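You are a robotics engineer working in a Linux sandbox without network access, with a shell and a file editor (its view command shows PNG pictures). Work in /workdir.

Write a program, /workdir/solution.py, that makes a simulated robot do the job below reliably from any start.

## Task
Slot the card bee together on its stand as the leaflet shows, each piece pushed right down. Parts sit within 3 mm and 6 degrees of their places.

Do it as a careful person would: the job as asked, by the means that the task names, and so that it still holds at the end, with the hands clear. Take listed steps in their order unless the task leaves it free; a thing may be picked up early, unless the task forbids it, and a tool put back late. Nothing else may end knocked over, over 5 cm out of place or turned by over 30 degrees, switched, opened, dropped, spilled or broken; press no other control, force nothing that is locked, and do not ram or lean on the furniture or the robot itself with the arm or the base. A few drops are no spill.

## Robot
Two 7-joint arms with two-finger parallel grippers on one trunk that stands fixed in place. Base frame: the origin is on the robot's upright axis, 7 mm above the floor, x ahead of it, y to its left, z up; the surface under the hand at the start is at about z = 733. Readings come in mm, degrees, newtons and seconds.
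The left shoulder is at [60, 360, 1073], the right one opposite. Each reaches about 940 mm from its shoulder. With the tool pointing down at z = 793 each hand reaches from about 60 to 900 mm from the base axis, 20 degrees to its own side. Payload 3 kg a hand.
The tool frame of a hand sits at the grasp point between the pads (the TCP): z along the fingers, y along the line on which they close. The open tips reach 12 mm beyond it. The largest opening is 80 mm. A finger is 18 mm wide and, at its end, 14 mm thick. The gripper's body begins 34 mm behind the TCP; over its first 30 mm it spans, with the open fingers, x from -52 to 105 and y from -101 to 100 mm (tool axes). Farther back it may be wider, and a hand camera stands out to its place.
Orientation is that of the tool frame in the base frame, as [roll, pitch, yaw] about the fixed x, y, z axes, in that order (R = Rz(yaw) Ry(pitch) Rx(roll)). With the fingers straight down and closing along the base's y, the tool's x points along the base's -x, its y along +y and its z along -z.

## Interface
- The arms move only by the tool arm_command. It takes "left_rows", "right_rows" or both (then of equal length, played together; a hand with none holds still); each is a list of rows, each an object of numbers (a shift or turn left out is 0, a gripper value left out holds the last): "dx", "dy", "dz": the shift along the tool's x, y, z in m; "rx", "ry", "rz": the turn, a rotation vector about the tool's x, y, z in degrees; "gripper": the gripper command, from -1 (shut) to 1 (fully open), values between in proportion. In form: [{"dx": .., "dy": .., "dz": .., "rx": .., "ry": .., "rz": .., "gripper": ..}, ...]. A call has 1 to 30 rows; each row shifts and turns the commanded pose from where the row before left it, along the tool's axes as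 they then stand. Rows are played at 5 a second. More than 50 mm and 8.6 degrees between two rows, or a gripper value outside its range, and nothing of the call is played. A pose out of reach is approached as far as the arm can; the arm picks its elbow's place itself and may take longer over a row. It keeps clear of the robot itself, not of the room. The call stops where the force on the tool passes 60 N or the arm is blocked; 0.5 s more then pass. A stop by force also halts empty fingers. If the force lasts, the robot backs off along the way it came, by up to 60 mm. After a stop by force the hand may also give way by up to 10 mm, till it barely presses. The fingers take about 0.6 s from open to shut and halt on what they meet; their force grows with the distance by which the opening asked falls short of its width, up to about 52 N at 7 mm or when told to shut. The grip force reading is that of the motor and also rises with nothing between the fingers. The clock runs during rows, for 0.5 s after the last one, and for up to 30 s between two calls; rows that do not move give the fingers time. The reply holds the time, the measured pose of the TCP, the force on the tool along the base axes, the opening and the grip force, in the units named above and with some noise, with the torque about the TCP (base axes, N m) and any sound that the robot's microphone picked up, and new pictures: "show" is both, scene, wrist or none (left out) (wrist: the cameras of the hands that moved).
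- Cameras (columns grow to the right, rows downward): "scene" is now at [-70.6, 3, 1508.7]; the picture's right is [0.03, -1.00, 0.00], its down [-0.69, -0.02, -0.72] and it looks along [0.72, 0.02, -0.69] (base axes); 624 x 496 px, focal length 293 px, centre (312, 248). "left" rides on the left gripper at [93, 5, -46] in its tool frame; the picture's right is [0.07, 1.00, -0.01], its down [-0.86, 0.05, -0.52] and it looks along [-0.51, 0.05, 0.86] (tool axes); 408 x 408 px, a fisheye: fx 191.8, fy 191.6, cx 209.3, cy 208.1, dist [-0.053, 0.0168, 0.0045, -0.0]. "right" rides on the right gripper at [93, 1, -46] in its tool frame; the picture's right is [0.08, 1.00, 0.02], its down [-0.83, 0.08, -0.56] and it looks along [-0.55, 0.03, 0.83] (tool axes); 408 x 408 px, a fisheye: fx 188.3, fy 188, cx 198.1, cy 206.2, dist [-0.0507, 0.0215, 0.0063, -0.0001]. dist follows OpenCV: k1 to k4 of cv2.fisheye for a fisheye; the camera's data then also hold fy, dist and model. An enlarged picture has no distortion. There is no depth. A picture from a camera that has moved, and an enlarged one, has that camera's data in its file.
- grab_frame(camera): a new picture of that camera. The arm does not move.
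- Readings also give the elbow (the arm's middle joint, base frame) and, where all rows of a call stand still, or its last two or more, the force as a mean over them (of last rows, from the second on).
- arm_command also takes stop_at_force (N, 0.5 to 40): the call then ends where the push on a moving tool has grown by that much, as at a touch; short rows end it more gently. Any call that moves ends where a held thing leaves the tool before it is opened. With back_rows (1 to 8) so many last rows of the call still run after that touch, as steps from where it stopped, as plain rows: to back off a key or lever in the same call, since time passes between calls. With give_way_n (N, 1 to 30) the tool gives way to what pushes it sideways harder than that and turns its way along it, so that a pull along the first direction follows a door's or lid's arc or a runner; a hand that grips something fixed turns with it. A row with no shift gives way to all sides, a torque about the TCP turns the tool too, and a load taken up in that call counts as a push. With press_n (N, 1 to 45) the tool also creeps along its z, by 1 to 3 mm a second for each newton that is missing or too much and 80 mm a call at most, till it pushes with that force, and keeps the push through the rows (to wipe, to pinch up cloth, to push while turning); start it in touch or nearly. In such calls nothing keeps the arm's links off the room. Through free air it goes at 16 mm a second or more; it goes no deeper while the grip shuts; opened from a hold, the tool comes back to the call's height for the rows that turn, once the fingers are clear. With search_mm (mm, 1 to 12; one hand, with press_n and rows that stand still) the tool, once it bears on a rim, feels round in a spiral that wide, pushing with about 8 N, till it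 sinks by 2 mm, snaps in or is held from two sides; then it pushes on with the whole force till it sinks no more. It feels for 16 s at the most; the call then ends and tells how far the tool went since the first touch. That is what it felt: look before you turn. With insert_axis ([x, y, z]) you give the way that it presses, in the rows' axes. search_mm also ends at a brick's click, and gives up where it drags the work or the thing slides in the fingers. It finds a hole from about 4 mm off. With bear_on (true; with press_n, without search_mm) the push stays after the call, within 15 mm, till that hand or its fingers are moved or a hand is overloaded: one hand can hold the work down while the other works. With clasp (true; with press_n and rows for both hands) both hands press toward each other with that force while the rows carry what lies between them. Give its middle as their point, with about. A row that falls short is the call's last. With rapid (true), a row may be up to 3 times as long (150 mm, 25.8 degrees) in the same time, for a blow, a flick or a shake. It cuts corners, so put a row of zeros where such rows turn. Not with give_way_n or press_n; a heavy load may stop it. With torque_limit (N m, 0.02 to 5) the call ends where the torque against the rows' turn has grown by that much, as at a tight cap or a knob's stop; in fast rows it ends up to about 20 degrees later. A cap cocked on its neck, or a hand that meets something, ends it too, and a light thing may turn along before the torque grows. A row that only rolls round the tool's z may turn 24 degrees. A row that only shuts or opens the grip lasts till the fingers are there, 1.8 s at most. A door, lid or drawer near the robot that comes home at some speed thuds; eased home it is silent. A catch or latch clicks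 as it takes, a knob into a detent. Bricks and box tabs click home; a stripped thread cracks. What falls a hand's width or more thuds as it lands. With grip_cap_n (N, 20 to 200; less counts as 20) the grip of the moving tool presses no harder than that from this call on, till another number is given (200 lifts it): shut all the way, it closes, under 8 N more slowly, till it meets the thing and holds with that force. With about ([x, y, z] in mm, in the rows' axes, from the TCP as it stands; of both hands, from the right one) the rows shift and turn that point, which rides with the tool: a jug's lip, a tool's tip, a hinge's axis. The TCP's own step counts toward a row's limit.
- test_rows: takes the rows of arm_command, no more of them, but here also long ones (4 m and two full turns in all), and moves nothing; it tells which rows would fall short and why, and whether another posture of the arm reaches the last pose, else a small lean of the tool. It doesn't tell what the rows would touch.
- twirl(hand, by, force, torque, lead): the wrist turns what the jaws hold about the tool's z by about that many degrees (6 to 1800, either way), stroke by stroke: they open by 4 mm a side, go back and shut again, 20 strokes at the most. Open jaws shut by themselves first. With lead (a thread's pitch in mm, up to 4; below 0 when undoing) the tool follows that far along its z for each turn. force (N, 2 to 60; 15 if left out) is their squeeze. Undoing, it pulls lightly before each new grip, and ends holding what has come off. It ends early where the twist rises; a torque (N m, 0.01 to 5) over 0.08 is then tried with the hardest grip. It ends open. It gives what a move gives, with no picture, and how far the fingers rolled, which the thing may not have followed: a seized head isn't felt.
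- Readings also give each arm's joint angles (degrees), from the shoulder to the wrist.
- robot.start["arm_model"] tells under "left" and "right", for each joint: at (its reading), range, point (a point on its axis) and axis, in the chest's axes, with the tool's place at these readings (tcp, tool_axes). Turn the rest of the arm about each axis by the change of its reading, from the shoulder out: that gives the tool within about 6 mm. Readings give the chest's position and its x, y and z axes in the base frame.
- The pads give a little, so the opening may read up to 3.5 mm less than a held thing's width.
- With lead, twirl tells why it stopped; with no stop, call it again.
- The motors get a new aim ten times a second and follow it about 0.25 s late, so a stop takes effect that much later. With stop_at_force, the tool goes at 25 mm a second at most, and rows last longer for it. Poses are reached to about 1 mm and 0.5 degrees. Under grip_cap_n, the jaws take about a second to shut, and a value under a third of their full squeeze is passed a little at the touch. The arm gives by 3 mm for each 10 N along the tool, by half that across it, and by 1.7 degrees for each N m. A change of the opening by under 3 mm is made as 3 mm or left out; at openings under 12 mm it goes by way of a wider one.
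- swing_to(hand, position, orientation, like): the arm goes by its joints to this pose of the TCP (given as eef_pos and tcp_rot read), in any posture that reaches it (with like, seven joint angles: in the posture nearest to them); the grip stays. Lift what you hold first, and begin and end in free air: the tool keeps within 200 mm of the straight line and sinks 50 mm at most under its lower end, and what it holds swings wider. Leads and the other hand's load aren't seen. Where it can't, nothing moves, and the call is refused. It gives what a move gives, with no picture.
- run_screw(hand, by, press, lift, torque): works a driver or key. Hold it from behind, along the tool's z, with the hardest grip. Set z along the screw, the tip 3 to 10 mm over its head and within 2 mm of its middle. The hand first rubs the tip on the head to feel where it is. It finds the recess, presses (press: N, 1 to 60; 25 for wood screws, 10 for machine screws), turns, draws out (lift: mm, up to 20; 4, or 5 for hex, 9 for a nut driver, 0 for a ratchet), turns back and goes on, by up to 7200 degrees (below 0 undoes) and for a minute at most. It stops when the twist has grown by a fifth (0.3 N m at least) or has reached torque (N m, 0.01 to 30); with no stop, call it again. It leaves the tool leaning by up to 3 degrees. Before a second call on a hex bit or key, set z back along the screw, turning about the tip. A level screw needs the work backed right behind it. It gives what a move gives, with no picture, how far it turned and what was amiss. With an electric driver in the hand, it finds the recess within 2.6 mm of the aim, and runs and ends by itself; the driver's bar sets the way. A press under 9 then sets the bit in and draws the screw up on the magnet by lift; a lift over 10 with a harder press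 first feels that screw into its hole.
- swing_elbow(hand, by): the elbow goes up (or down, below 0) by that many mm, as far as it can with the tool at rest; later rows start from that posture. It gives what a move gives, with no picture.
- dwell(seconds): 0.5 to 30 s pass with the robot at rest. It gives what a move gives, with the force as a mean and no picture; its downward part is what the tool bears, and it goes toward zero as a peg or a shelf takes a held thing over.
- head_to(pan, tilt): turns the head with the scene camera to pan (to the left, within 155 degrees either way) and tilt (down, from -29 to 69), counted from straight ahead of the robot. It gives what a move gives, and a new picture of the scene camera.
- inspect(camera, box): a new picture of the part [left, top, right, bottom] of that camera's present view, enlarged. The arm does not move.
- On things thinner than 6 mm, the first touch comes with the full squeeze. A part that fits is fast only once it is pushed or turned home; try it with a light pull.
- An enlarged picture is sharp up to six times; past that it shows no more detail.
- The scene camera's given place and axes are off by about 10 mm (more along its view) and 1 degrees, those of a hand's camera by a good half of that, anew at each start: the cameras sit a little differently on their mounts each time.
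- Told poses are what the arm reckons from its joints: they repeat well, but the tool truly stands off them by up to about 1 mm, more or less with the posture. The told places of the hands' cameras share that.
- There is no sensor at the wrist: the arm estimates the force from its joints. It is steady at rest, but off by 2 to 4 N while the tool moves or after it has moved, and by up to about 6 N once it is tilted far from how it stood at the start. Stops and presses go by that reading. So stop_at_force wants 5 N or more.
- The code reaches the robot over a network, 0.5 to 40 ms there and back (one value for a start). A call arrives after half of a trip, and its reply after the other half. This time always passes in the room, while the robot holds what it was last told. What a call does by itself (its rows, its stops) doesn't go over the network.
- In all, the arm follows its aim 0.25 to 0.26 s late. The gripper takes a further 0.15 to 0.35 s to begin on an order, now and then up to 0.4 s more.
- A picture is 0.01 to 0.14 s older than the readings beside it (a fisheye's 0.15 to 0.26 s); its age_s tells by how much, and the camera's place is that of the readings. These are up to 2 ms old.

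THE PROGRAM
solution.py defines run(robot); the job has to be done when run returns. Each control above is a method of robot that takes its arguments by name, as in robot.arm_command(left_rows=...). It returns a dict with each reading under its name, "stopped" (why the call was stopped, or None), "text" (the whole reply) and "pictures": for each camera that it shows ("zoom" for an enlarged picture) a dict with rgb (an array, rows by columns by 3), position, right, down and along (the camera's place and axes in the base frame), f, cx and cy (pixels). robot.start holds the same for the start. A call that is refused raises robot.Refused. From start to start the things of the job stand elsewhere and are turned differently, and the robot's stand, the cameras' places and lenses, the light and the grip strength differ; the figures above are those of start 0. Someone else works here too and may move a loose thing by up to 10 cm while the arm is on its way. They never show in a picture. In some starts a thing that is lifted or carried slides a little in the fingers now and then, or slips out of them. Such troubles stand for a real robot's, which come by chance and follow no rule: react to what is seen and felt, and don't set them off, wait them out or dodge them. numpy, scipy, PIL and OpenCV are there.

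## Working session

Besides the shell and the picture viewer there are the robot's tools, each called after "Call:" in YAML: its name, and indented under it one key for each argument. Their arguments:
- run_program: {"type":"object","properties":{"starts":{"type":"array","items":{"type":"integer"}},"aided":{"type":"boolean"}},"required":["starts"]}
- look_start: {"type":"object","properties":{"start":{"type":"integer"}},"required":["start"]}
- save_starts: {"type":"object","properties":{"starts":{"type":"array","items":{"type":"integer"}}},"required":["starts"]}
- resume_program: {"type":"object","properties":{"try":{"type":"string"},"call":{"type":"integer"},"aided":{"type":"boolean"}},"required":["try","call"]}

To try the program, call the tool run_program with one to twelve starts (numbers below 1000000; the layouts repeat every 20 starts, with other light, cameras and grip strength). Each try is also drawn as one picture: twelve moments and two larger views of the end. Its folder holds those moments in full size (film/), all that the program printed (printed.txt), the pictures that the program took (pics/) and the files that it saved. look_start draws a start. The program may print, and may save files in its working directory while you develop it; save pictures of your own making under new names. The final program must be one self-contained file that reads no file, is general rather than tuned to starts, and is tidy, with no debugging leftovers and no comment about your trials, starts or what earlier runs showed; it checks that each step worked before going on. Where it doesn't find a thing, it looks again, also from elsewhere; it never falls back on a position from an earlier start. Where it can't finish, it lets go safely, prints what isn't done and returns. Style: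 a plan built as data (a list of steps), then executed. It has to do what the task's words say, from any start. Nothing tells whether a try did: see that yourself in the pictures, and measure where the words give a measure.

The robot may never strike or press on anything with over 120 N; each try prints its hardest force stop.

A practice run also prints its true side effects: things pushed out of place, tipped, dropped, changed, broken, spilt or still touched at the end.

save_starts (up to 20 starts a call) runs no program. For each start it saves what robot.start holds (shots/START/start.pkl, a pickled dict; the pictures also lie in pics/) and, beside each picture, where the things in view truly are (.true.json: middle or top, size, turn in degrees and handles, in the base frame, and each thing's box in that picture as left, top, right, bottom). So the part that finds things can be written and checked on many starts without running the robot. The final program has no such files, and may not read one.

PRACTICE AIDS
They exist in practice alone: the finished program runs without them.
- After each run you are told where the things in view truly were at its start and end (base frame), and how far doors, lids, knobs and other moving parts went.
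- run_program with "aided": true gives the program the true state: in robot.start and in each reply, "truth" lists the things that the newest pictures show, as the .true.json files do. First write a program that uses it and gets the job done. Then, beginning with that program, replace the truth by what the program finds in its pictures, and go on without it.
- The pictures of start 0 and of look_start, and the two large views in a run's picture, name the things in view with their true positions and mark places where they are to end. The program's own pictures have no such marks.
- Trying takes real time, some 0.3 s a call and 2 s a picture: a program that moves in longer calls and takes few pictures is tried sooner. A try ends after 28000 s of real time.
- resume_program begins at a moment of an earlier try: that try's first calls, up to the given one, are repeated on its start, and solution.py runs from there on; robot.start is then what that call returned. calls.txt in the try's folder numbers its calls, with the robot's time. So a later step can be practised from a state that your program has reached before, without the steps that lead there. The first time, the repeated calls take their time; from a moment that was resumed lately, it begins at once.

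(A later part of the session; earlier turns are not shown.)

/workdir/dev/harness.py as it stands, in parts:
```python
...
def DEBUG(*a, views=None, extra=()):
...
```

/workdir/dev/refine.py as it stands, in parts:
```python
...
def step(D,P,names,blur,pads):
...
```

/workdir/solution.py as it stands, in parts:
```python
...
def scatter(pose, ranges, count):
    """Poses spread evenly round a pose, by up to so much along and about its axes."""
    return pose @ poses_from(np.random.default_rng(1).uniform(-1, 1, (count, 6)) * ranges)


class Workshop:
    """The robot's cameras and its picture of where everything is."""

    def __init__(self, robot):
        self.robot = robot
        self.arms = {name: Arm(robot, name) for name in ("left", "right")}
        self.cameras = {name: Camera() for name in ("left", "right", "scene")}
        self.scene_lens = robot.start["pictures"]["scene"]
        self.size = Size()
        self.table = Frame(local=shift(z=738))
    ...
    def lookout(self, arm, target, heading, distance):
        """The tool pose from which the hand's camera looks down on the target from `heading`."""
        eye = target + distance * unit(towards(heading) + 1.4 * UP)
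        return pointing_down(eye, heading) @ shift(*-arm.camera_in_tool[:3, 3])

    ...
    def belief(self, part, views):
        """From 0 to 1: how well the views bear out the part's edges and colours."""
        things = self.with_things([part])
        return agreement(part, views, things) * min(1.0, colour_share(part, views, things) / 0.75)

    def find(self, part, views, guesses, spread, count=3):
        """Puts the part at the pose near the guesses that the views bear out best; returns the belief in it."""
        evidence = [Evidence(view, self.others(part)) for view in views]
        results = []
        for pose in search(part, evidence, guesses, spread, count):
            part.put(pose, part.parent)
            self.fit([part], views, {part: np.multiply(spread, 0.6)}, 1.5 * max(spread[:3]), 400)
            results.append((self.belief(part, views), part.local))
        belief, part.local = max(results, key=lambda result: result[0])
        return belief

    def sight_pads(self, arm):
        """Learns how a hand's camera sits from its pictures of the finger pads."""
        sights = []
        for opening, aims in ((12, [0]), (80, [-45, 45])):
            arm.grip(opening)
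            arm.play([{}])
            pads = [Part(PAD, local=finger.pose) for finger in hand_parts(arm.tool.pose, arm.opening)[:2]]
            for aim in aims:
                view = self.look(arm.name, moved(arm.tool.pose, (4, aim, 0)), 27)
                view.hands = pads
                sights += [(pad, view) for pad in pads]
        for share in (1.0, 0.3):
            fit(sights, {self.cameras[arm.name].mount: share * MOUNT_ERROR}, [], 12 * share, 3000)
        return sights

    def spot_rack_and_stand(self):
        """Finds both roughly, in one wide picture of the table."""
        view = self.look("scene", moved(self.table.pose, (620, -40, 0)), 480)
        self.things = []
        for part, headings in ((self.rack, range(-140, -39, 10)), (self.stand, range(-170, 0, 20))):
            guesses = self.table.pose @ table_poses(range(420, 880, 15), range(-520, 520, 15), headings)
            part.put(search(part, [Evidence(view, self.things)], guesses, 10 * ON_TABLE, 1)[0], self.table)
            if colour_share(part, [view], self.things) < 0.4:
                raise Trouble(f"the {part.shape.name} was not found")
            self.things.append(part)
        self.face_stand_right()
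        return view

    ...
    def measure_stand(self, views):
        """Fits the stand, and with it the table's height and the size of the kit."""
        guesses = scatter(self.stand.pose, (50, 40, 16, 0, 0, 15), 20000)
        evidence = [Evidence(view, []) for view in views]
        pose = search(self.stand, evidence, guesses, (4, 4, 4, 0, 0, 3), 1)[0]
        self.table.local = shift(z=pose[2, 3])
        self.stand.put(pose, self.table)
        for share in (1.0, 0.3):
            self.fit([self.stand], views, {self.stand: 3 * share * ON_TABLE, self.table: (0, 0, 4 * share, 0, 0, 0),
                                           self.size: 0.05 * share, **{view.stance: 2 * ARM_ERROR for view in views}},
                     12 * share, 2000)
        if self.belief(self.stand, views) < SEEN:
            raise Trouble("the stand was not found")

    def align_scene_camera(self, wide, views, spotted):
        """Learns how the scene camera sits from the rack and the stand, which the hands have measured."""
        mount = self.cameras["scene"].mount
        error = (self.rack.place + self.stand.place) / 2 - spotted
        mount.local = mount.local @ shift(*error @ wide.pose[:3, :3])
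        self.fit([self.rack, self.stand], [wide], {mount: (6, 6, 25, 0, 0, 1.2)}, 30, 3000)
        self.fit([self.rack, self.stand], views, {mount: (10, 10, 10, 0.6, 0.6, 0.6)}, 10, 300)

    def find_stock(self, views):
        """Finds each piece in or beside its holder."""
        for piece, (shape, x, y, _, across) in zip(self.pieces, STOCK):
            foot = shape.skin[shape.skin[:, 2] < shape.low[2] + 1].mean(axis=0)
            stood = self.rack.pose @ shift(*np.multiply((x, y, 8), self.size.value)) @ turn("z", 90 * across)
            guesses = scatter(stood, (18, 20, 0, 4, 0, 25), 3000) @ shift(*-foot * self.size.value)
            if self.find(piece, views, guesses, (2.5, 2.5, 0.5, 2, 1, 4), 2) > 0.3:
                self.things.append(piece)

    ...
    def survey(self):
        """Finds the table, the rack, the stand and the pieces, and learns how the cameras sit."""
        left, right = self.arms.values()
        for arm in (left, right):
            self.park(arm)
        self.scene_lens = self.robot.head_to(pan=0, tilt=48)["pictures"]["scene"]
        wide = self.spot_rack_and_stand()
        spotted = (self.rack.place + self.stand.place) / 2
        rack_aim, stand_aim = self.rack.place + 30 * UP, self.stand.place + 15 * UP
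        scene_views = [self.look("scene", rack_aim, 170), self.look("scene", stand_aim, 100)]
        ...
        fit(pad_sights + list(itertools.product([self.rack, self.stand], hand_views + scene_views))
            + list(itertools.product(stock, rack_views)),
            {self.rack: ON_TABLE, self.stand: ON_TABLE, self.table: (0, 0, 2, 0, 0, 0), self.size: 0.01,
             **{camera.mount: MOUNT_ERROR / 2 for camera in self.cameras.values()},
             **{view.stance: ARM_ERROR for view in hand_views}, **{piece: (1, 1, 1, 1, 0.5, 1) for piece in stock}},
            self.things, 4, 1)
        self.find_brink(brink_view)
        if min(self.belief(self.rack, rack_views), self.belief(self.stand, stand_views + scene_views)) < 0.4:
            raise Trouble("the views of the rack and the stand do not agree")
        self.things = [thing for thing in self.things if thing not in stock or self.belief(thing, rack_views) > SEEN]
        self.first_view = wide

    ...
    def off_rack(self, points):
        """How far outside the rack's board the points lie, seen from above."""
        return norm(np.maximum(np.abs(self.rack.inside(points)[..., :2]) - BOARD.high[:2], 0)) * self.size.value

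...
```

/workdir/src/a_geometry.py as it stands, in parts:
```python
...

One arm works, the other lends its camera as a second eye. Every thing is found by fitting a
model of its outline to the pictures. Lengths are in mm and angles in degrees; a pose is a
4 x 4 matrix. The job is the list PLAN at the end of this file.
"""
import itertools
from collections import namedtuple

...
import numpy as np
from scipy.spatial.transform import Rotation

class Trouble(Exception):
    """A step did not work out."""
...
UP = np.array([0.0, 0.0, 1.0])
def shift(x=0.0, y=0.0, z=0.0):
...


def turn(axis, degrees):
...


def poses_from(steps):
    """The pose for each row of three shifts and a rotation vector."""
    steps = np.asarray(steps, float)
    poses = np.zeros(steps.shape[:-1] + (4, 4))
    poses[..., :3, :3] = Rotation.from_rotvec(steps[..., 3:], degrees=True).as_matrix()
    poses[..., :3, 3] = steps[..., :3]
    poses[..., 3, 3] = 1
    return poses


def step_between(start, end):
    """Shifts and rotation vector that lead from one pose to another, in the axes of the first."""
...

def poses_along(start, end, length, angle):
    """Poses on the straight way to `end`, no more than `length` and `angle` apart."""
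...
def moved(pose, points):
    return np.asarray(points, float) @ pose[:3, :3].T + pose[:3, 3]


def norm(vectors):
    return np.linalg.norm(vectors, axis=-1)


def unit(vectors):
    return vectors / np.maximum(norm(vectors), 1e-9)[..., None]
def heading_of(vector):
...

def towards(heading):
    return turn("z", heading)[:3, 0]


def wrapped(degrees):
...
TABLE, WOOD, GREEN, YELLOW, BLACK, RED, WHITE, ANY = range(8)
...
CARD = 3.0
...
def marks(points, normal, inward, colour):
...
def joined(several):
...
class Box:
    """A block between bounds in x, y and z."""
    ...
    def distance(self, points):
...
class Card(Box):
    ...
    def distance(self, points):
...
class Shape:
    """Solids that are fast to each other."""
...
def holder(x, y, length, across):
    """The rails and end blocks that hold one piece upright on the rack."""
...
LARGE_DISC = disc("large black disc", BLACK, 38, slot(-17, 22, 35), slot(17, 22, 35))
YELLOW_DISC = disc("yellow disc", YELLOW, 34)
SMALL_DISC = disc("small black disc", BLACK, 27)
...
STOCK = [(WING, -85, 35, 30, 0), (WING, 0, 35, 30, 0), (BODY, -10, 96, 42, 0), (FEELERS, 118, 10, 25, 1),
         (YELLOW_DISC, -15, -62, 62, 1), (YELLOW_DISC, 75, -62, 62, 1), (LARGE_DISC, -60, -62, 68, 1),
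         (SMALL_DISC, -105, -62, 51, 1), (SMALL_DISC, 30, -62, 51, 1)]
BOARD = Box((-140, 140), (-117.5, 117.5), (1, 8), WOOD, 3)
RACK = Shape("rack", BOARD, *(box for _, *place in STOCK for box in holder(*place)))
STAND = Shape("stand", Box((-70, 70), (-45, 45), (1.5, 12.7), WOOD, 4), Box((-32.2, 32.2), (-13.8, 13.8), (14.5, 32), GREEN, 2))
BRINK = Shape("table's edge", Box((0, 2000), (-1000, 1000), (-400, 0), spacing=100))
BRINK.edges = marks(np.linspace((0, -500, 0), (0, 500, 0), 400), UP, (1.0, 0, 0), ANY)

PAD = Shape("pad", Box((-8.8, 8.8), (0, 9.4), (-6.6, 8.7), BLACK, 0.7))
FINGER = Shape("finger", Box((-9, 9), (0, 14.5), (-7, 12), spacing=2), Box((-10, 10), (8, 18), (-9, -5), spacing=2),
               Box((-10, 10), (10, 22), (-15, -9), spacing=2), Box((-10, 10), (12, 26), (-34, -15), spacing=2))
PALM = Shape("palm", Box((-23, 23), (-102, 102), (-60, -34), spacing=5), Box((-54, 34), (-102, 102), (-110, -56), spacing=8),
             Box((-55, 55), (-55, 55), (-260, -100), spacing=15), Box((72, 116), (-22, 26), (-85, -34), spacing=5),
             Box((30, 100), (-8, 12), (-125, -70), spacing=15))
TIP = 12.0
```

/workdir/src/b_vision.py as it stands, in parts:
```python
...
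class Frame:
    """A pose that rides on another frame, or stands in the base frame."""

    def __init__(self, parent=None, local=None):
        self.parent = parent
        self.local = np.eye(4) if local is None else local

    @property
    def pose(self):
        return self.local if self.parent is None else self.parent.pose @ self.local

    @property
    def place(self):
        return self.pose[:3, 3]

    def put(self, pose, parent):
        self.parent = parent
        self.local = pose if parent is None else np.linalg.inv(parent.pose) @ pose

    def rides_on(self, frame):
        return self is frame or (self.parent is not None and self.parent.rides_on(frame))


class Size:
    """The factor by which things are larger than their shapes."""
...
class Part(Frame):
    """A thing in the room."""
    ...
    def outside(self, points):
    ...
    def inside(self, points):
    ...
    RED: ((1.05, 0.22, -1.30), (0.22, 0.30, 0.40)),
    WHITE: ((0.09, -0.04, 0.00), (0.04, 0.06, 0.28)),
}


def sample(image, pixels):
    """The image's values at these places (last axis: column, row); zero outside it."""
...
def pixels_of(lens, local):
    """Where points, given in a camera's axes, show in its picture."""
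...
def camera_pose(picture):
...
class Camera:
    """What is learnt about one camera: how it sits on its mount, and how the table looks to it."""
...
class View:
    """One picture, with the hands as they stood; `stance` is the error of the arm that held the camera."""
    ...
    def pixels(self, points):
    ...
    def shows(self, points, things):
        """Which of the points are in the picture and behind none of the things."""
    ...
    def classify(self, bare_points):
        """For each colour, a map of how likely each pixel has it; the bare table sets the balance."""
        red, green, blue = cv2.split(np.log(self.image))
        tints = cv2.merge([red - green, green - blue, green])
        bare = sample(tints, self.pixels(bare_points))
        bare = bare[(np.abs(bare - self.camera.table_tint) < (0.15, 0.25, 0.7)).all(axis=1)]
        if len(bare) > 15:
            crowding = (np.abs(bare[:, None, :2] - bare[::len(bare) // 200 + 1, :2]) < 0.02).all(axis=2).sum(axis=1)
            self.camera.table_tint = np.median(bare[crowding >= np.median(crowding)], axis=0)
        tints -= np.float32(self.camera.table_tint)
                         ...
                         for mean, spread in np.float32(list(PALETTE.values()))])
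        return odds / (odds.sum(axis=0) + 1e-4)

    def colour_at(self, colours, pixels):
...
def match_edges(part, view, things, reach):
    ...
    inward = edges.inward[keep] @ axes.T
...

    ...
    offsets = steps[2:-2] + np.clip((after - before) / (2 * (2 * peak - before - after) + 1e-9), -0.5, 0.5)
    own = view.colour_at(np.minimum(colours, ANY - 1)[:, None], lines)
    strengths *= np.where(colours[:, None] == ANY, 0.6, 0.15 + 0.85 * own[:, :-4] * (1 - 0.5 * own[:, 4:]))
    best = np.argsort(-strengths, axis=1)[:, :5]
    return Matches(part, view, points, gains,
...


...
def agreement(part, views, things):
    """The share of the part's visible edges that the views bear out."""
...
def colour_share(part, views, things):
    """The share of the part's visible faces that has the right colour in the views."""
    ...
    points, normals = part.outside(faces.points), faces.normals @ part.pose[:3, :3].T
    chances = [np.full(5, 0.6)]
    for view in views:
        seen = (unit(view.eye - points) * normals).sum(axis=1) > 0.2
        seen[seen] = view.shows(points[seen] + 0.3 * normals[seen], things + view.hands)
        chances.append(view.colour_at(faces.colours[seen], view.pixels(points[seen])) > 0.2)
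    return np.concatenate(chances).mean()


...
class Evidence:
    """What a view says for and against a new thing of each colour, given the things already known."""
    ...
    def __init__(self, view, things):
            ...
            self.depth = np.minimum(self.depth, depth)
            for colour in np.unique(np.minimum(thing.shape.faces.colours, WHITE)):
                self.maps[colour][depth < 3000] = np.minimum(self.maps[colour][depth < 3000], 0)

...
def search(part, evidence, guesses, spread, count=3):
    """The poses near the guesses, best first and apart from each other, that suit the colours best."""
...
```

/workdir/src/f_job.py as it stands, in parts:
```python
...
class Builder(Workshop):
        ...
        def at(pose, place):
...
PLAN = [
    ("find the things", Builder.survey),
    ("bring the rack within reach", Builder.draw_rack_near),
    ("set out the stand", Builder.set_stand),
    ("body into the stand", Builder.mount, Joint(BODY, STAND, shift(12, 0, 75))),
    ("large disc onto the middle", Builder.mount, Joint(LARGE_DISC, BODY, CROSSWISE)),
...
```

View /workdir/pics/m.png

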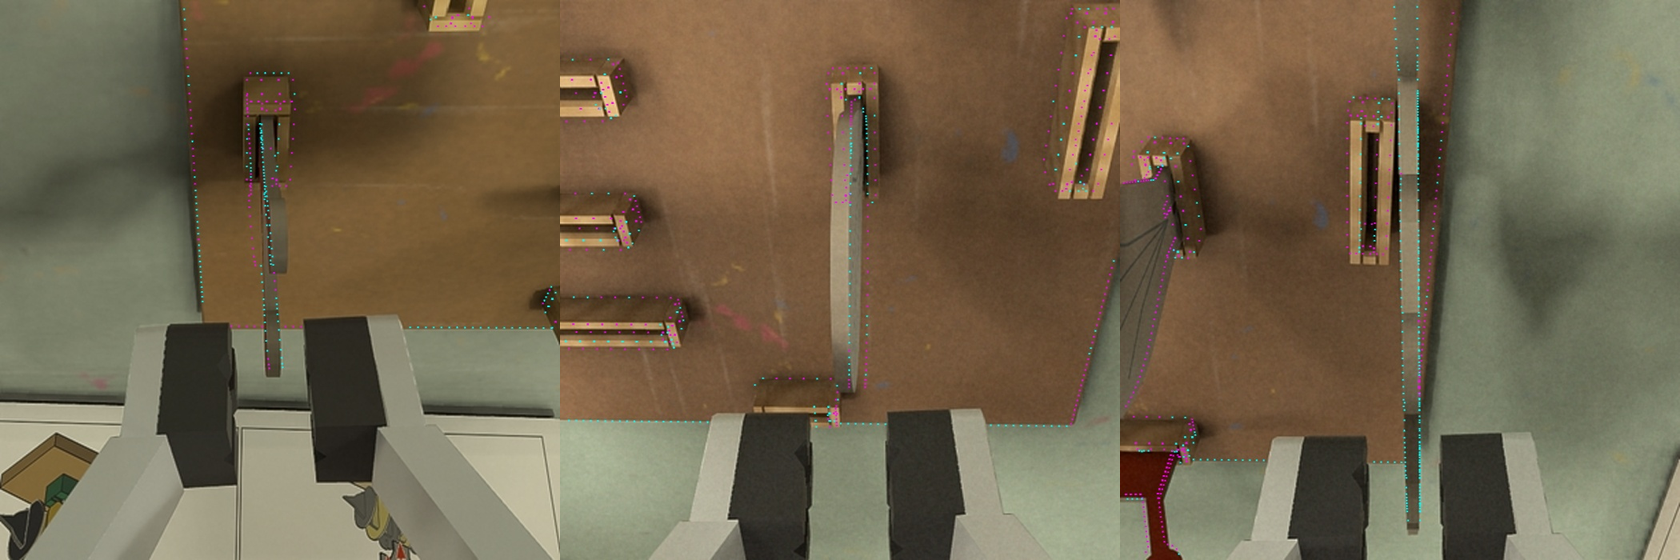

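```bash
cd /workdir && cp -r src dev/src_013 && python - <<'E'
import re
def sub(path, old, new):
    s=open(path).read(); assert s.count(old)==1,(path,old,s.count(old)); open(path,'w').write(s.replace(old,new))
a='src/a_geometry.py'; b='src/b_vision.py'
sub(a,'''One arm works, the other lends its camera as a second eye. Every thing is found by fitting a
model of its outline to the pictures. Lengths are in mm and angles in degrees; a pose is a
4 x 4 matrix. The job is the list PLAN at the end of this file.''','''The left arm builds; the right one sets out the stand and lends its camera as a second eye.
Every thing is found by fitting a model of its outline to the pictures. Cards are only ever held
by their faces: one that has fallen flat is slid over the table's edge and taken from there.
Lengths are in mm and angles in degrees; a pose is a 4 x 4 matrix. The job is the list PLAN at
the end of this file.''')
sub(a,'from collections import namedtuple','from collections import Counter, namedtuple')
sub(a,'from scipy.spatial','from scipy.sparse.csgraph import dijkstra\nfrom scipy.spatial')
sub(a,'''def poses_from(steps):''','''def turn_onto(start, end):
    """The least turn that takes one direction to another."""
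    pose = np.eye(4)
    pose[:3, :3] = Rotation.align_vectors([end], [start])[0].as_matrix()
    return pose


def about(point, rotation):
    return shift(*point) @ rotation @ shift(*-point)


def poses_from(steps):''')
sub(a,'''    return np.asarray(points, float) @ pose[:3, :3].T + pose[:3, 3]
''','''    return np.asarray(points, float) @ pose[:3, :3].T + pose[:3, 3]


def swept(poses, points):
    """The points as moved by each of the poses."""
    poses = np.asarray(poses)
    return points @ poses[:, :3, :3].transpose(0, 2, 1) + poses[:, None, :3, 3]
''')
sub(a,'''def towards(heading):''','''def angle_between(first, second):
    return np.degrees(np.arccos(np.clip(first @ second, -1, 1)))


def towards(heading):''')
s=open(a).read().replace('ANY','RIM'); open(a,'w').write(s)
sub(a,'def __init__(self, x, y, z, colour=RIM, spacing=4.0):','def __init__(self, x, y, z, colour=WHITE, spacing=4.0):')
sub(a,'''STAND = Shape("stand", Box((-70, 70), (-45, 45), (1.5, 12.7), WOOD, 4), Box((-32.2, 32.2), (-13.8, 13.8), (14.5, 32), GREEN, 2))
BRINK = Shape("table's edge", Box((0, 2000), (-1000, 1000), (-400, 0), spacing=100))
BRINK.edges = marks(np.linspace((0, -500, 0), (0, 500, 0), 400), UP, (1.0, 0, 0), RIM)
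''','''STAND = Shape("stand", Box((-70, 70), (-45, 45), (1.5, 12.7), WOOD, 4),
              Box((-32.2, 32.2), (-13.8, 13.8), (14.5, 32), GREEN, 2))

# The table, reckoned from its front left corner; only the two edges that meet there are looked for.
SLAB = Shape("table", Box((0, 1000), (-2000, 0), (-400, 0), TABLE, 100))
SLAB.edges = joined([marks(np.linspace((0, 0, 0), (0, -1200, 0), 400), UP, (1.0, 0, 0), TABLE),
                     marks(np.linspace((0, 0, 0), (450, 0, 0), 150), UP, (0, -1.0, 0), TABLE)])
''')
sub(a,'''PALM = Shape("palm", Box((-23, 23), (-102, 102), (-60, -34), spacing=5), Box((-54, 34), (-102, 102), (-110, -56), spacing=8),
             Box((-55, 55), (-55, 55), (-260, -100), spacing=15), Box((72, 116), (-22, 26), (-85, -34), spacing=5),
             Box((30, 100), (-8, 12), (-125, -70), spacing=15))
''','''PALM = Shape("palm", Box((-23, 23), (-102, 102), (-60, -34), spacing=5),
             Box((-54, 34), (-102, 102), (-110, -56), spacing=8), Box((-55, 55), (-55, 55), (-260, -100), spacing=15),
             Box((72, 116), (-22, 26), (-85, -34), BLACK, 5), Box((30, 100), (-8, 12), (-125, -70), BLACK, 15))
LINK = Shape("arm", Box((-75, 75), (-75, 75), (-70, 200), WHITE, 100), Box((-75, 75), (-75, 75), (200, 470), BLACK, 100))
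''')
sub(a,'FINGER = Shape("finger", Box((-9, 9), (0, 14.5), (-7, 12), spacing=2),','FINGER = Shape("finger", Box((-9, 9), (0, 14.5), (-7, 12), BLACK, 2),')

sub(b,'''    WHITE: ((0.09, -0.04, 0.00), (0.04, 0.06, 0.28)),
''','''    WHITE: ((0.09, -0.04, 0.00), (0.04, 0.06, 0.28)),
    RIM: ((0.14, 0.02, -0.60), (0.06, 0.08, 0.55)),
''')
sub(b,'''        return odds / (odds.sum(axis=0) + 1e-4)
''','''        chances = odds / (odds[:RIM].sum(axis=0) + 1e-4)
        chances[RIM] = odds[RIM] / (odds[[RIM, WOOD, GREEN, YELLOW, RED]].sum(axis=0) + 0.2 * odds[TABLE] + 1e-4)
        return chances
''')
sub(b,'''    own = view.colour_at(np.minimum(colours, ANY - 1)[:, None], lines)
    strengths *= np.where(colours[:, None] == ANY, 0.6, 0.15 + 0.85 * own[:, :-4] * (1 - 0.5 * own[:, 4:]))
''','''    own = view.colour_at(colours[:, None], lines)
    strengths *= 0.15 + 0.85 * own[:, :-4] * (1 - 0.5 * own[:, 4:])
''')
sub(b,'''    chances = [np.full(5, 0.6)]
    for view in views:
        seen = (unit(view.eye - points) * normals).sum(axis=1) > 0.2
        seen[seen] = view.shows(points[seen] + 0.3 * normals[seen], things + view.hands)
        chances.append(view.colour_at(faces.colours[seen], view.pixels(points[seen])) > 0.2)
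    return np.concatenate(chances).mean()
''','''    right, total = 3.75, 5.0
    for view in views:
        weights = (unit(view.eye - points) * normals).sum(axis=1) - 0.25
        seen = weights > 0
        seen[seen] = view.shows(points[seen] + 0.3 * normals[seen], things + view.hands)
        right += weights[seen] @ (view.colour_at(faces.colours[seen], view.pixels(points[seen])) > 0.2)
        total += weights[seen].sum()
    return right / total
''')
sub(b,'np.unique(np.minimum(thing.shape.faces.colours, WHITE))','np.unique(thing.shape.faces.colours)')
sub(b,'''    @property
    def skin(self):
        return self.outside(self.shape.skin)
''','''    @property
    def skin(self):
        return self.outside(self.shape.skin)

    @property
    def upper_normal(self):
        """The normal of a card's upper face."""
        normal = self.pose[:3, 1]
        return normal if normal[2] >= 0 else -normal
''')
E
cat > src/c_robot.py <<'E'


# ---------------------------------------------------------------------------- the arms

REACH = 778.0


def pointing_down(place, heading):
    """The tool pose with the fingers straight down and the hand's camera towards `heading`."""
    return shift(*place) @ turn("z", heading) @ turn("x", 180)


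def hand_heading(pose):
    return heading_of(pose[:3, 0] + np.cross(UP, pose[:3, 1]))


def hand_tilt(pose):
    return angle_between(pose[:3, 2], -UP)


def hand_parts(pose, opening):
    fingers = [Part(FINGER, local=pose @ turn("z", side) @ shift(y=opening / 2)) for side in (0, 180)]
    return fingers + [Part(PALM, local=pose)]


class Arm:
    """One arm. Every move starts from the measured pose, so errors do not add up."""

    def __init__(self, robot, name):
        self.robot, self.name = robot, name
        self.side = 1 if name == "left" else -1
        self.shoulder = np.array([60.0, 360.0 * self.side, 1073.0])
        self.tool = Frame()
        self.read(robot.start)
        self.lens = robot.start["pictures"][name]
        self.camera_in_tool = np.linalg.inv(self.tool.pose) @ camera_pose(self.lens)

    def read(self, reply):
        self.tool.local = shift(*reply[self.name + "_eef_pos"]) @ turn("xyz", reply[self.name + "_tcp_rot"])
        self.opening = reply[self.name + "_grip_width"]
        self.force = np.array(reply[self.name + "_ft_force"])
        self.elbow = np.array(reply[self.name + "_elbow"])

    @property
    def parts(self):
        """The two fingers, the palm and the links, as they stand now."""
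        ends = self.shoulder, moved(self.tool.pose, (0, 0, -210))
        return hand_parts(self.tool.pose, self.opening) + [
            Part(LINK, local=shift(*self.elbow) @ turn_onto(UP, end - self.elbow)) for end in ends]

    def play(self, rows, **options):
        """Plays the rows; False if they were stopped."""
        for first in range(0, len(rows), 30):
            reply = self.robot.arm_command(**{self.name + "_rows": rows[first:first + 30]}, **options)
            self.read(reply)
            if reply["stopped"]:
                return False
        return True

    def poses_between(self, start, end, pace, twist):
        """Poses on the straight way to `end`, turning the way round that the wrist allows."""
        swing = self.wrist_turn(end) - self.wrist_turn(start) + self.bearing(end) - self.bearing(start)
        if abs(swing) < 120:
            return poses_along(start, end, pace, twist)
        halfway = shift(*(end - start)[:3, 3] / 2) @ about(start[:3, 3], turn("z", swing / 2)) @ start
        return poses_along(start, halfway, pace, twist) + poses_along(halfway, end, pace, twist)

    def rows_through(self, waypoints, pace, twist):
        poses = [self.tool.pose]
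        for waypoint in waypoints:
            poses += self.poses_between(poses[-1], waypoint, pace, twist)
        steps = [step_between(*pair) / (1000, 1000, 1000, 1, 1, 1) for pair in itertools.pairwise(poses)]
        return [dict(zip(("dx", "dy", "dz", "rx", "ry", "rz"), step.tolist())) for step in steps]

    def move(self, *waypoints, pace=40.0, twist=8.0, **options):
        """Moves through the poses by `pace` mm and `twist` degrees a row; False if it was stopped."""
        return self.play(self.rows_through(waypoints, pace, twist), **options)

    def go(self, *waypoints, **options):
        """Moves where nothing should stop the arm."""
        if not self.move(*waypoints, **options):
            raise Trouble(f"the {self.name} arm was stopped on its way")
        if norm(self.tool.place - waypoints[-1][:3, 3]) > 12:
            raise Trouble(f"the {self.name} arm fell short of its aim")

    def rise(self, height, pace):
        self.go(shift(z=height) @ self.tool.pose, pace=pace)

    def settle(self, pose, within=(0.35, 0.35, 0.8)):
        """Corrects what is left of a move."""
        for _ in range(4):
            miss = np.abs(step_between(self.tool.pose, pose))
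            if (miss[:3] < within).all() and miss[3:].max() < 0.6:
                return
            self.go(pose, pace=5)

    def grip(self, opening, **options):
        if not opening or abs(opening - self.opening) > 1:
            self.play([{"gripper": opening / 40 - 1}], **options)

    def bearing(self, pose):
        return heading_of(pose[:3, 3] - self.shoulder)

    def wrist_turn(self, pose):
        """How far the wrist is turned from the middle of its range with the tool at this pose."""
        return wrapped(hand_heading(pose) - self.bearing(pose) - (180 - 45 * self.side))

    def distance_to(self, place):
        return norm((place - self.shoulder)[..., :2])

    def reaches(self, pose):
        return 270 < self.distance_to(moved(pose, (0, 0, -210))) < REACH + 15 and abs(self.wrist_turn(pose)) < 150

    def could_follow(self, waypoints):
        rows = self.rows_through(waypoints, 2000, 90)
        return "short" not in self.robot.test_rows(**{self.name + "_rows": rows})["text"]
E
cat > src/d_scene.py <<'E'


# ---------------------------------------------------------------------------- keeping track of the work

ON_TABLE = np.array([1, 1, 0, 0, 0, 0.5])
IN_PLANE = np.array([1, 0, 1, 0, 1.5, 0])
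ANYHOW = np.array([1, 1, 1, 2.5, 2.5, 2.5])
PLAY = np.array([0.4, 0.4, 0.4, 1.0, 1.0, 2.0])
ARM_ERROR = np.array([0.7, 0.7, 0.7, 0, 0, 0])
MOUNT_ERROR = np.array([4, 4, 6, 0.4, 0.4, 0.4])
SEEN, SURE = 0.5, 0.7


def table_poses(xs, ys, headings):
    x, y, heading = np.array(list(itertools.product(xs, ys, headings)), float).T
    return poses_from(np.c_[x, y, np.zeros((len(x), 3)), heading])


def scatter(pose, ranges, count):
    """Poses spread evenly round a pose, by up to so much along and about its axes."""
    return pose @ poses_from(np.random.default_rng(1).uniform(-1, 1, (count, 6)) * ranges)


class Workshop:
    """The robot's cameras and its picture of where everything is."""

    def __init__(self, robot):
        self.robot = robot
        self.arm, self.helper = self.arms = Arm(robot, "left"), Arm(robot, "right")
        self.cameras = {owner: Camera() for owner in (*self.arms, None)}
        self.scene_lens = robot.start["pictures"]["scene"]
        self.size = Size()
        self.table = Frame(local=shift(z=738))
        self.slab = Part(SLAB, parent=self.table)
        self.rack, self.stand = (Part(shape, self.size, self.table) for shape in (RACK, STAND))
        self.pieces = [Part(shape, self.size, self.rack) for shape, *_ in STOCK]
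        self.things = []
        self.swerves = itertools.cycle((0, 25, -25, 12, -12))

    def with_things(self, parts):
        return self.things + [part for part in parts if part not in self.things]

    def others(self, part):
        return [thing for thing in self.things if not thing.rides_on(part)]

    def riders(self, part):
        return [thing for thing in self.things if thing.rides_on(part)]

    @property
    def held(self):
        return next((piece for piece in self.pieces if piece.parent is self.arm.tool), None)

    # -- looking

    def look(self, arm, target, radius):
        """An enlarged picture of what lies within `radius` of the target; without an arm, from the head."""
        lens = arm.lens if arm else self.scene_lens
        pose = (arm.tool.pose @ arm.camera_in_tool if arm else camera_pose(lens)) @ self.cameras[arm].mount.local
        local = moved(np.linalg.inv(pose), target)
        extent = np.array(lens["rgb"].shape[1::-1])
        half = extent * np.clip(lens["f"] * np.arctan(radius / norm(local)) / extent[1], 1 / 12, 0.3)
        centre = np.clip(pixels_of(lens, local), half, extent - half)
        box = np.rint(np.r_[centre - half, centre + half]).astype(int).tolist()
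        picture = self.robot.inspect(camera=arm.name if arm else "scene", box=box)["pictures"]["zoom"]
        hands = [part for one in self.arms for part in one.parts if one is not arm or part.shape is FINGER]
        spots = (self.table.pose @ table_poses(range(250, 850, 10), range(-600, 800, 10), [0]))[:, :3, 3]
        return View(picture, self.cameras[arm], hands, self.things, spots[self.inland(spots) > 10])

    def travel(self, arm, pose):
        """Takes a hand to a pose, over the top of everything."""
        height = max(self.table.place[2] + 225, min(arm.tool.place[2], pose[2, 3]))
        arm.go(*(shift(z=height - end[2, 3]) @ end for end in (arm.tool.pose, pose) if end[2, 3] < height - 3), pose)

    def park(self, arm):
        pose = pointing_down((440, 540 * arm.side, 1000), 180)
        if np.abs(step_between(arm.tool.pose, pose)).max() > 10:
            self.travel(arm, pose)

    def lookout(self, arm, target, heading, distance, slope=1.4):
        """The tool pose from which the hand's camera looks down on the target from `heading`."""
        eye = target + distance * unit(towards(heading) + slope * UP)
        return pointing_down(eye, heading) @ shift(*-arm.camera_in_tool[:3, 3])

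    def look_from(self, arm, target, heading, distance, radius):
        self.travel(arm, self.lookout(arm, target, heading, distance))
        arm.play([{}])
        return self.look(arm, target, radius)

    def look_round(self, target, radius):
        """Views of a place from the head, and from two sides by the nearer hand."""
        arm = self.helper if self.held else min(self.arms, key=lambda arm: arm.distance_to(target))
        headings = [heading for heading in range(60, 301, 10) if arm.reaches(self.lookout(arm, target, heading, 320))]
        views, middle = [self.look(None, target, radius)], 180 + next(self.swerves)
        for wish in (middle + 40 * arm.side, middle - 40 * arm.side)[:len(headings)]:
            views.append(self.look_from(arm, target, min(headings, key=lambda one: abs(one - wish)), 320, radius))
        self.park(arm)
        return views

    # -- fitting

    def fit(self, parts, views, free, reach, tries=200):
        fit(list(itertools.product(parts, views)), free, self.with_things(parts), reach, tries)

    def belief(self, part, views):
        """From 0 to 1: how well the views bear out the part's edges and colours."""
        things = self.with_things([part])
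        return agreement(part, views, things) * min(1.0, colour_share(part, views, things) / 0.75)

    def try_poses(self, part, views, poses, spread, tries=400):
        """Fits the part from each pose and keeps the best result; returns the belief in it."""
        results = []
        for pose in poses:
            part.put(pose, part.parent)
            self.fit([part], views, {part: np.multiply(spread, 0.6)}, 1.5 * max(spread[:3]), tries)
            results.append((self.belief(part, views), part.local))
        belief, part.local = max(results, key=lambda result: result[0])
        return belief

    def find(self, part, views, guesses, spread, count=3):
        """Puts the part at the pose near the guesses that the views bear out best; returns the belief in it."""
        evidence = [Evidence(view, self.others(part)) for view in views]
        return self.try_poses(part, views, search(part, evidence, guesses, spread, count), spread)

    def find_turn(self, piece, views, spread):
        """Tries a disc every way round in its plane, since only its slots and its flat tell."""
        angles = range(0, 360, 15) if piece.shape in (LARGE_DISC, YELLOW_DISC, SMALL_DISC) else (0, -12, 12)
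        self.try_poses(piece, views, [piece.pose @ turn("y", angle) for angle in angles], spread + (0, 0, 0, 0, 5, 0), 40)
        return self.try_poses(piece, views, [piece.pose], spread)

    # -- the first survey

    def sight_pads(self, arm):
        """Learns how a hand's camera sits from its pictures of the finger pads."""
        sights = []
        for opening, aims in ((12, [0]), (80, [-45, 45])):
            arm.grip(opening)
            arm.play([{}])
            pads = [Part(PAD, local=finger.pose) for finger in arm.parts[:2]]
            for aim in aims:
                view = self.look(arm, moved(arm.tool.pose, (4, aim, 0)), 27)
                view.hands = pads
                sights += [(pad, view) for pad in pads]
        for share in (1.0, 0.3):
            fit(sights, {self.cameras[arm].mount: share * MOUNT_ERROR}, [], 12 * share, 3000)
        return sights

    def spot_rack_and_stand(self):
        """Finds both roughly, in one wide picture of the table."""
        view = self.look(None, moved(self.table.pose, (620, -40, 0)), 480)
        for part, headings in ((self.rack, range(-140, -39, 10)), (self.stand, range(-170, 0, 20))):
            guesses = self.table.pose @ table_poses(range(420, 880, 15), range(-520, 520, 15), headings)
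            part.put(search(part, [Evidence(view, self.things)], guesses, 10 * ON_TABLE, 1)[0], self.table)
            if colour_share(part, [view], self.things) < 0.4:
                raise Trouble(f"the {part.shape.name} was not found")
            self.things.append(part)
        if self.stand.pose[1, 0] > 0:  # the stand is the same from both ends; the tail goes right, as in the leaflet
            self.stand.local = self.stand.local @ turn("z", 180)
        return view

    def measure_stand(self, views):
        """Fits the stand, and with it the table's height and the size of the kit."""
        guesses = scatter(self.stand.pose, (50, 40, 16, 0, 0, 15), 20000)
        evidence = [Evidence(view, []) for view in views]
        pose = search(self.stand, evidence, guesses, (4, 4, 4, 0, 0, 3), 1)[0]
        self.table.local = shift(z=pose[2, 3])
        self.stand.put(pose, self.table)
        for share in (1.0, 0.3):
            self.fit([self.stand], views, {self.stand: 3 * share * ON_TABLE, self.table: (0, 0, 4 * share, 0, 0, 0),
                                           self.size: 0.05 * share, **{view.stance: 2 * ARM_ERROR for view in views}},
                     12 * share, 2000)
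        if self.belief(self.stand, views) < SEEN:
            raise Trouble("the stand was not found")

    def align_scene_camera(self, wide, views, spotted):
        """Learns how the scene camera sits from the rack and the stand, which the hands have measured."""
        mount = self.cameras[None].mount
        error = (self.rack.place + self.stand.place) / 2 - spotted
        mount.local = mount.local @ shift(*error @ wide.pose[:3, :3])
        self.fit([self.rack, self.stand], [wide], {mount: (6, 6, 25, 0, 0, 1.2)}, 30, 3000)
        self.fit([self.rack, self.stand], views, {mount: (10, 10, 10, 0.6, 0.6, 0.6)}, 10, 300)

    def find_stock(self, views):
        """Finds each piece in or beside its holder."""
        for piece, (shape, x, y, _, across) in zip(self.pieces, STOCK):
            foot = shape.skin[shape.skin[:, 2] < shape.low[2] + 1].mean(axis=0)
            stood = self.rack.pose @ shift(*np.multiply((x, y, 8), self.size.value)) @ turn("z", 90 * across)
            guesses = scatter(stood, (18, 20, 0, 4, 0, 25), 3000) @ shift(*-foot * self.size.value)
            if self.find(piece, views, guesses, (2.5, 2.5, 0.5, 2, 1, 4), 2) > 0.3:
                self.things.append(piece)

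    def find_table_edge(self, view, ends, inward, slides, turns=(0,)):
        """Slides the table's outline till the line between `ends` lies where the top first gives way."""
        steps = np.array([[*np.multiply(inward, slide), 0, 0, angle] for slide in slides for angle in turns])
        poses, line = self.slab.pose @ poses_from(steps), np.linspace(*ends, 40)
        inner, outer = (swept(poses, line + np.multiply(inward, offset)) for offset in (3, -3))
        seen = view.shows(outer.reshape(-1, 3), self.things + view.hands).reshape(len(poses), -1)
        inner, outer = view.pixels(inner), view.pixels(outer)
        change = norm(np.log((sample(view.image, inner) + 1) / (sample(view.image, outer) + 1)))
        merit = (np.minimum(change, 0.12) * seen * (view.colour_at(TABLE, inner) > 0.2)).sum(1) / (seen.sum(1) + 4)
        plain = merit > 0.75 * merit.max()
        depth = steps[:, :3] @ inward
        self.slab.put(poses[np.argmax(merit * (depth > depth[plain].max() - 6))], self.table)

    def find_table(self, front_view, side_view):
        self.slab.local = np.eye(4)
        self.find_table_edge(front_view, ((0, -250, 0), (0, 250, 0)), (1, 0, 0), range(150, 480, 2),
                             np.arange(-15, 15, 0.25))
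        self.find_table_edge(side_view, ((20, 0, 0), (600, 0, 0)), (0, -1, 0), range(-1000, -400, 2))

    def survey(self):
        """Finds the table, the rack, the stand and the pieces, and learns how the cameras sit."""
        left, right = self.arms
        self.__init__(self.robot) if False else None
        self.things, self.size.value, swerve = [], 1.0, next(self.swerves)
        self.cameras = {owner: Camera() for owner in self.cameras}
        self.slab.local = shift(390, 600)
        for arm in self.arms:
            self.park(arm)
        self.scene_lens = self.robot.head_to(pan=0, tilt=48)["pictures"]["scene"]
        wide = self.spot_rack_and_stand()
        spotted = (self.rack.place + self.stand.place) / 2
        rack_aim, stand_aim = self.rack.place + 30 * UP, self.stand.place + 15 * UP
        scene_views = [self.look(None, rack_aim, 170), self.look(None, stand_aim, 100)]
        table_views = [self.look(None, moved(self.table.pose, aim), 260) for aim in ((320, 0, 0), (560, 720, 0))]
        pad_sights = self.sight_pads(left) + self.sight_pads(right)
        rack_views = [self.look_from(left, rack_aim, 145 + swerve / 2, 350, 210)]
        self.park(left)
        rack_views.append(self.look_from(right, rack_aim, 220 + swerve / 2, 350, 210))
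        stand_views = [self.look_from(right, stand_aim, heading + swerve, 310, 115) for heading in (170, 255)]

        self.measure_stand(stand_views)
        self.find(self.rack, rack_views, scatter(self.rack.pose, (50, 50, 0, 0, 0, 8), 3000), 6 * ON_TABLE, 1)
        self.fit([self.rack], rack_views, {self.rack: 2 * ON_TABLE, self.size: 0.01,
                                           **{view.stance: 2 * ARM_ERROR for view in rack_views}}, 6, 500)
        self.align_scene_camera(wide, scene_views, spotted)
        rack_views.append(scene_views[0])
        self.find_stock(rack_views)
        stock = self.things[2:]
        hand_views = rack_views[:2] + stand_views
        for view in hand_views:
            view.stance.local = np.eye(4)
        fit(pad_sights + list(itertools.product([self.rack, self.stand], hand_views + scene_views))
            + list(itertools.product(stock, rack_views)),
            {self.rack: ON_TABLE, self.stand: ON_TABLE, self.table: (0, 0, 2, 0, 0, 0), self.size: 0.01,
             **{camera.mount: MOUNT_ERROR / 2 for camera in self.cameras.values()},
             **{view.stance: ARM_ERROR for view in hand_views}, **{piece: (1, 1, 1, 1, 0.5, 1) for piece in stock}},
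            self.things, 4, 1)
        self.find_table(*table_views)
        DEBUG('survey', [round(self.belief(t, rack_views), 2) for t in self.things], views=table_views, extra=[self.slab])
        sights = [(self.rack, view) for view in rack_views] + [(self.stand, view) for view in stand_views + scene_views[1:]]
        if min(self.belief(part, [view]) for part, view in sights) < 0.45:
            raise Trouble("the views of the rack and the stand do not agree")
        self.things = [thing for thing in self.things if thing not in stock or self.belief(thing, rack_views) > SEEN]

    # -- finding things again

    def lose(self, piece):
        piece.put(piece.pose, self.table)
        self.things.remove(piece)

    def refind(self, base):
        """Finds the rack or the stand again, and checks which pieces are still in place on it."""
        riders, radius = self.riders(base), norm(base.shape.high) + 35
        view = self.look(None, base.place + 30 * UP, radius + 110)
        self.fit(riders, [view], {base: 4 * ON_TABLE}, 12, 600)
        if self.belief(base, [view]) < SURE:
            guesses = scatter(base.pose, (140, 140, 0, 0, 0, 60), 20000)
            poses = search(base, [Evidence(view, self.others(base))], guesses, 8 * ON_TABLE, 2)
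            self.try_poses(base, [view], [base.pose, *poses], 8 * ON_TABLE)
        views = self.look_round(base.place + 40 * UP, radius)
        self.fit(riders, views, {base: 3 * ON_TABLE, **{view.stance: 2 * ARM_ERROR for view in views}}, 8, 600)
        if self.belief(base, views) < SEEN:
            raise Trouble(f"the {base.shape.name} was not found again")
        pieces = [piece for piece in riders if piece is not base]
        if pieces:
            self.fit(pieces, views, {piece: PLAY for piece in pieces}, 2, 1)
        for piece in pieces:
            if self.belief(piece, views) < SURE and self.riders(piece) == [piece]:
                self.fit([piece], views, {piece: 3 * PLAY}, 6, 400)
        DEBUG('refind', base.shape.name, base.place, [round(self.belief(t, views), 2) for t in riders], views=views)
        for piece in [piece for piece in pieces if self.belief(piece, views) < (0.4 if base is self.stand else 0.62)]:
            self.lose(piece)
        return views

    def whereabouts(self, piece):
        """Poses that a fallen piece may have: flat anywhere, or anyhow on and about the rack and the stand."""
        flat = self.table.pose @ table_poses(range(200, 1000, 14), range(-700, 900, 14), range(0, 360, 72))
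        flat = flat[self.inland(flat[:, :3, 3]) > 0] @ shift(z=CARD / 2)
        guesses = [flat[::2] @ turn("x", 90), flat[1::2] @ turn("x", -90), flat[::2] @ shift(z=28),
                   scatter(self.rack.pose @ shift(z=25), (180, 160, 18, 150, 150, 150), 20000),
                   scatter(self.stand.pose @ shift(z=75), (125, 80, 70, 150, 150, 150), 25000)]
        return np.vstack(guesses) @ shift(*-piece.shape.middle * self.size.value)

    def lay_flat(self, piece):
        """Puts the model of a piece flat on the table."""
        level = about(piece.middle, turn_onto(piece.upper_normal, UP))
        piece.put(shift(z=self.table.place[2] + CARD / 2 - piece.middle[2]) @ level @ piece.pose, self.table)

    def seek(self, piece, views):
        """Looks for a lost piece: by its colour in the views given, then closely at the likeliest places."""
        centre = piece.shape.middle * self.size.value
        evidence = [Evidence(view, self.others(piece)) for view in views]
        guesses = self.whereabouts(piece)
        for _ in range(2):
            rough = search(piece, evidence, guesses, 6 * ANYHOW, 3)
            place = moved(rough[0], centre)
            close = self.look_round(place, norm(piece.shape.high - piece.shape.low) / 2 + 55)
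            self.fit(self.things, close, {view.stance: 2 * ARM_ERROR for view in close}, 5)
            near = scatter(shift(*place), (25, 25, 25, 150, 150, 150), 30000) @ shift(*-centre)
            self.find(piece, close, np.vstack([rough, near]), 4 * ANYHOW, 5)
            belief = self.find_turn(piece, close, 2 * ANYHOW)
            DEBUG('seek', piece.shape.name, place, piece.middle, piece.upper_normal.round(2).tolist(), belief, views=close, extra=[piece])
            if belief > 0.6:
                piece.put(piece.pose, self.table if self.off_rack(piece.middle) else self.rack)
                if piece.skin[:, 2].max() < self.table.place[2] + 7.5:
                    self.lay_flat(piece)
                self.things.append(piece)
                return
            guesses = guesses[norm(swept(guesses, centre[None])[:, 0] - place) > 70]

    def take_stock(self):
        """Finds everything again, since a mishap may have moved any of it."""
        for arm in self.arms:
            self.park(arm)
        views = self.refind(self.stand)
        if self.held:
            return
        self.arm.grip(80)
        views += self.refind(self.rack)
        for piece in self.pieces:
            if piece.parent is self.table and piece in self.things:
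                self.lose(piece)
        lost = [piece for piece in self.pieces if piece not in self.things]
        if lost:
            views += [self.look(None, moved(self.table.pose, (560, y, 0)), 340) for y in (400, -250)]
            views.append(self.look(self.arm, moved(self.table.pose, (480, 580, 0)), 400))
        for piece in lost:
            self.seek(piece, views)

    # -- room to move

    def clearance(self, points, poses, things, enough=12.0):
        """For each pose, the least distance from the things to the points when these are carried there."""
        least, points = np.full(len(poses), float(enough)), swept(poses, points)
        for thing in things:
            local = thing.inside(points)
            near = ((local > thing.shape.low - enough) & (local < thing.shape.high + enough)).all(axis=-1)
            np.minimum.at(least, np.nonzero(near)[0], thing.shape.distance(local[near]) * thing.size.value)
        return least

    def hand_clearance(self, poses, opening, things):
        first, second, palm = hand_parts(np.eye(4), opening)
        return np.minimum(self.clearance(np.vstack([first.skin, second.skin])[::2], poses, things),
                          self.clearance(palm.skin, poses, things + [self.slab], 16) - 4)

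    def way_through(self, stops, load, things, toll, room):
        """The cheapest clear way from the first tool pose to the last by way of some others, or None.

        `load` holds points that go with the tool, `toll` prices the places that they pass, and
        `room` tells for each distance from the start how far they have to keep from the things."""
        stops = [stops[0], *filter(self.arm.reaches, stops[1:-1]), stops[-1]]

        def is_clear(poses):
            needed = room(norm((np.array(poses) - stops[0])[:, :3, 3]))
            return ((self.clearance(load, poses, things) > needed)
                    & (self.hand_clearance(poses, CARD, things) > np.maximum(needed, 0)))

        spots = swept(stops, load).mean(axis=1)
        turns = np.array([self.arm.wrist_turn(pose) for pose in stops])
        lines = np.linspace(spots[:, None], spots[None], 12)
        costs = 20 + norm(spots[:, None] - spots) * toll(lines).mean(axis=0) + np.abs(turns[:, None] - turns) / 4
        costs[:, ~is_clear(stops)] = 0
        passed = set()
        for _ in range(120):
            before = dijkstra(costs, indices=0, return_predecessors=True)[1]
            way = [len(stops) - 1]
            while way[0] > 0:
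                way.insert(0, before[way[0]])
            if way[0] < 0:
                return None
            for first, last in itertools.pairwise(way):
                if (first, last) in passed or is_clear(self.arm.poses_between(stops[first], stops[last], 7, 4)).all():
                    passed.add((first, last))
                else:
                    costs[first, last] = 0
                    break
            else:
                return [stops[index] for index in way]
        return None

    def off_rack(self, points):
        """How far outside the rack's board the points lie, seen from above."""
        return norm(np.maximum(np.abs(self.rack.inside(points)[..., :2]) - BOARD.high[:2], 0)) * self.size.value

    def off_bee(self, points):
        """How far outside the room taken by the stand and the bee the points lie, seen from above."""
        return norm(np.maximum(np.abs(self.stand.inside(points)[..., :2]) - (103, 45), 0)) * self.size.value

    def inland(self, points):
        """How far inside the table's front and left edges the points lie."""
        return (self.slab.inside(points)[..., :2] * (1, -1)).min(axis=-1)
E
sed -i '/self.__init__(self.robot) if False/d' src/d_scene.py
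```

```text
(no output)
```

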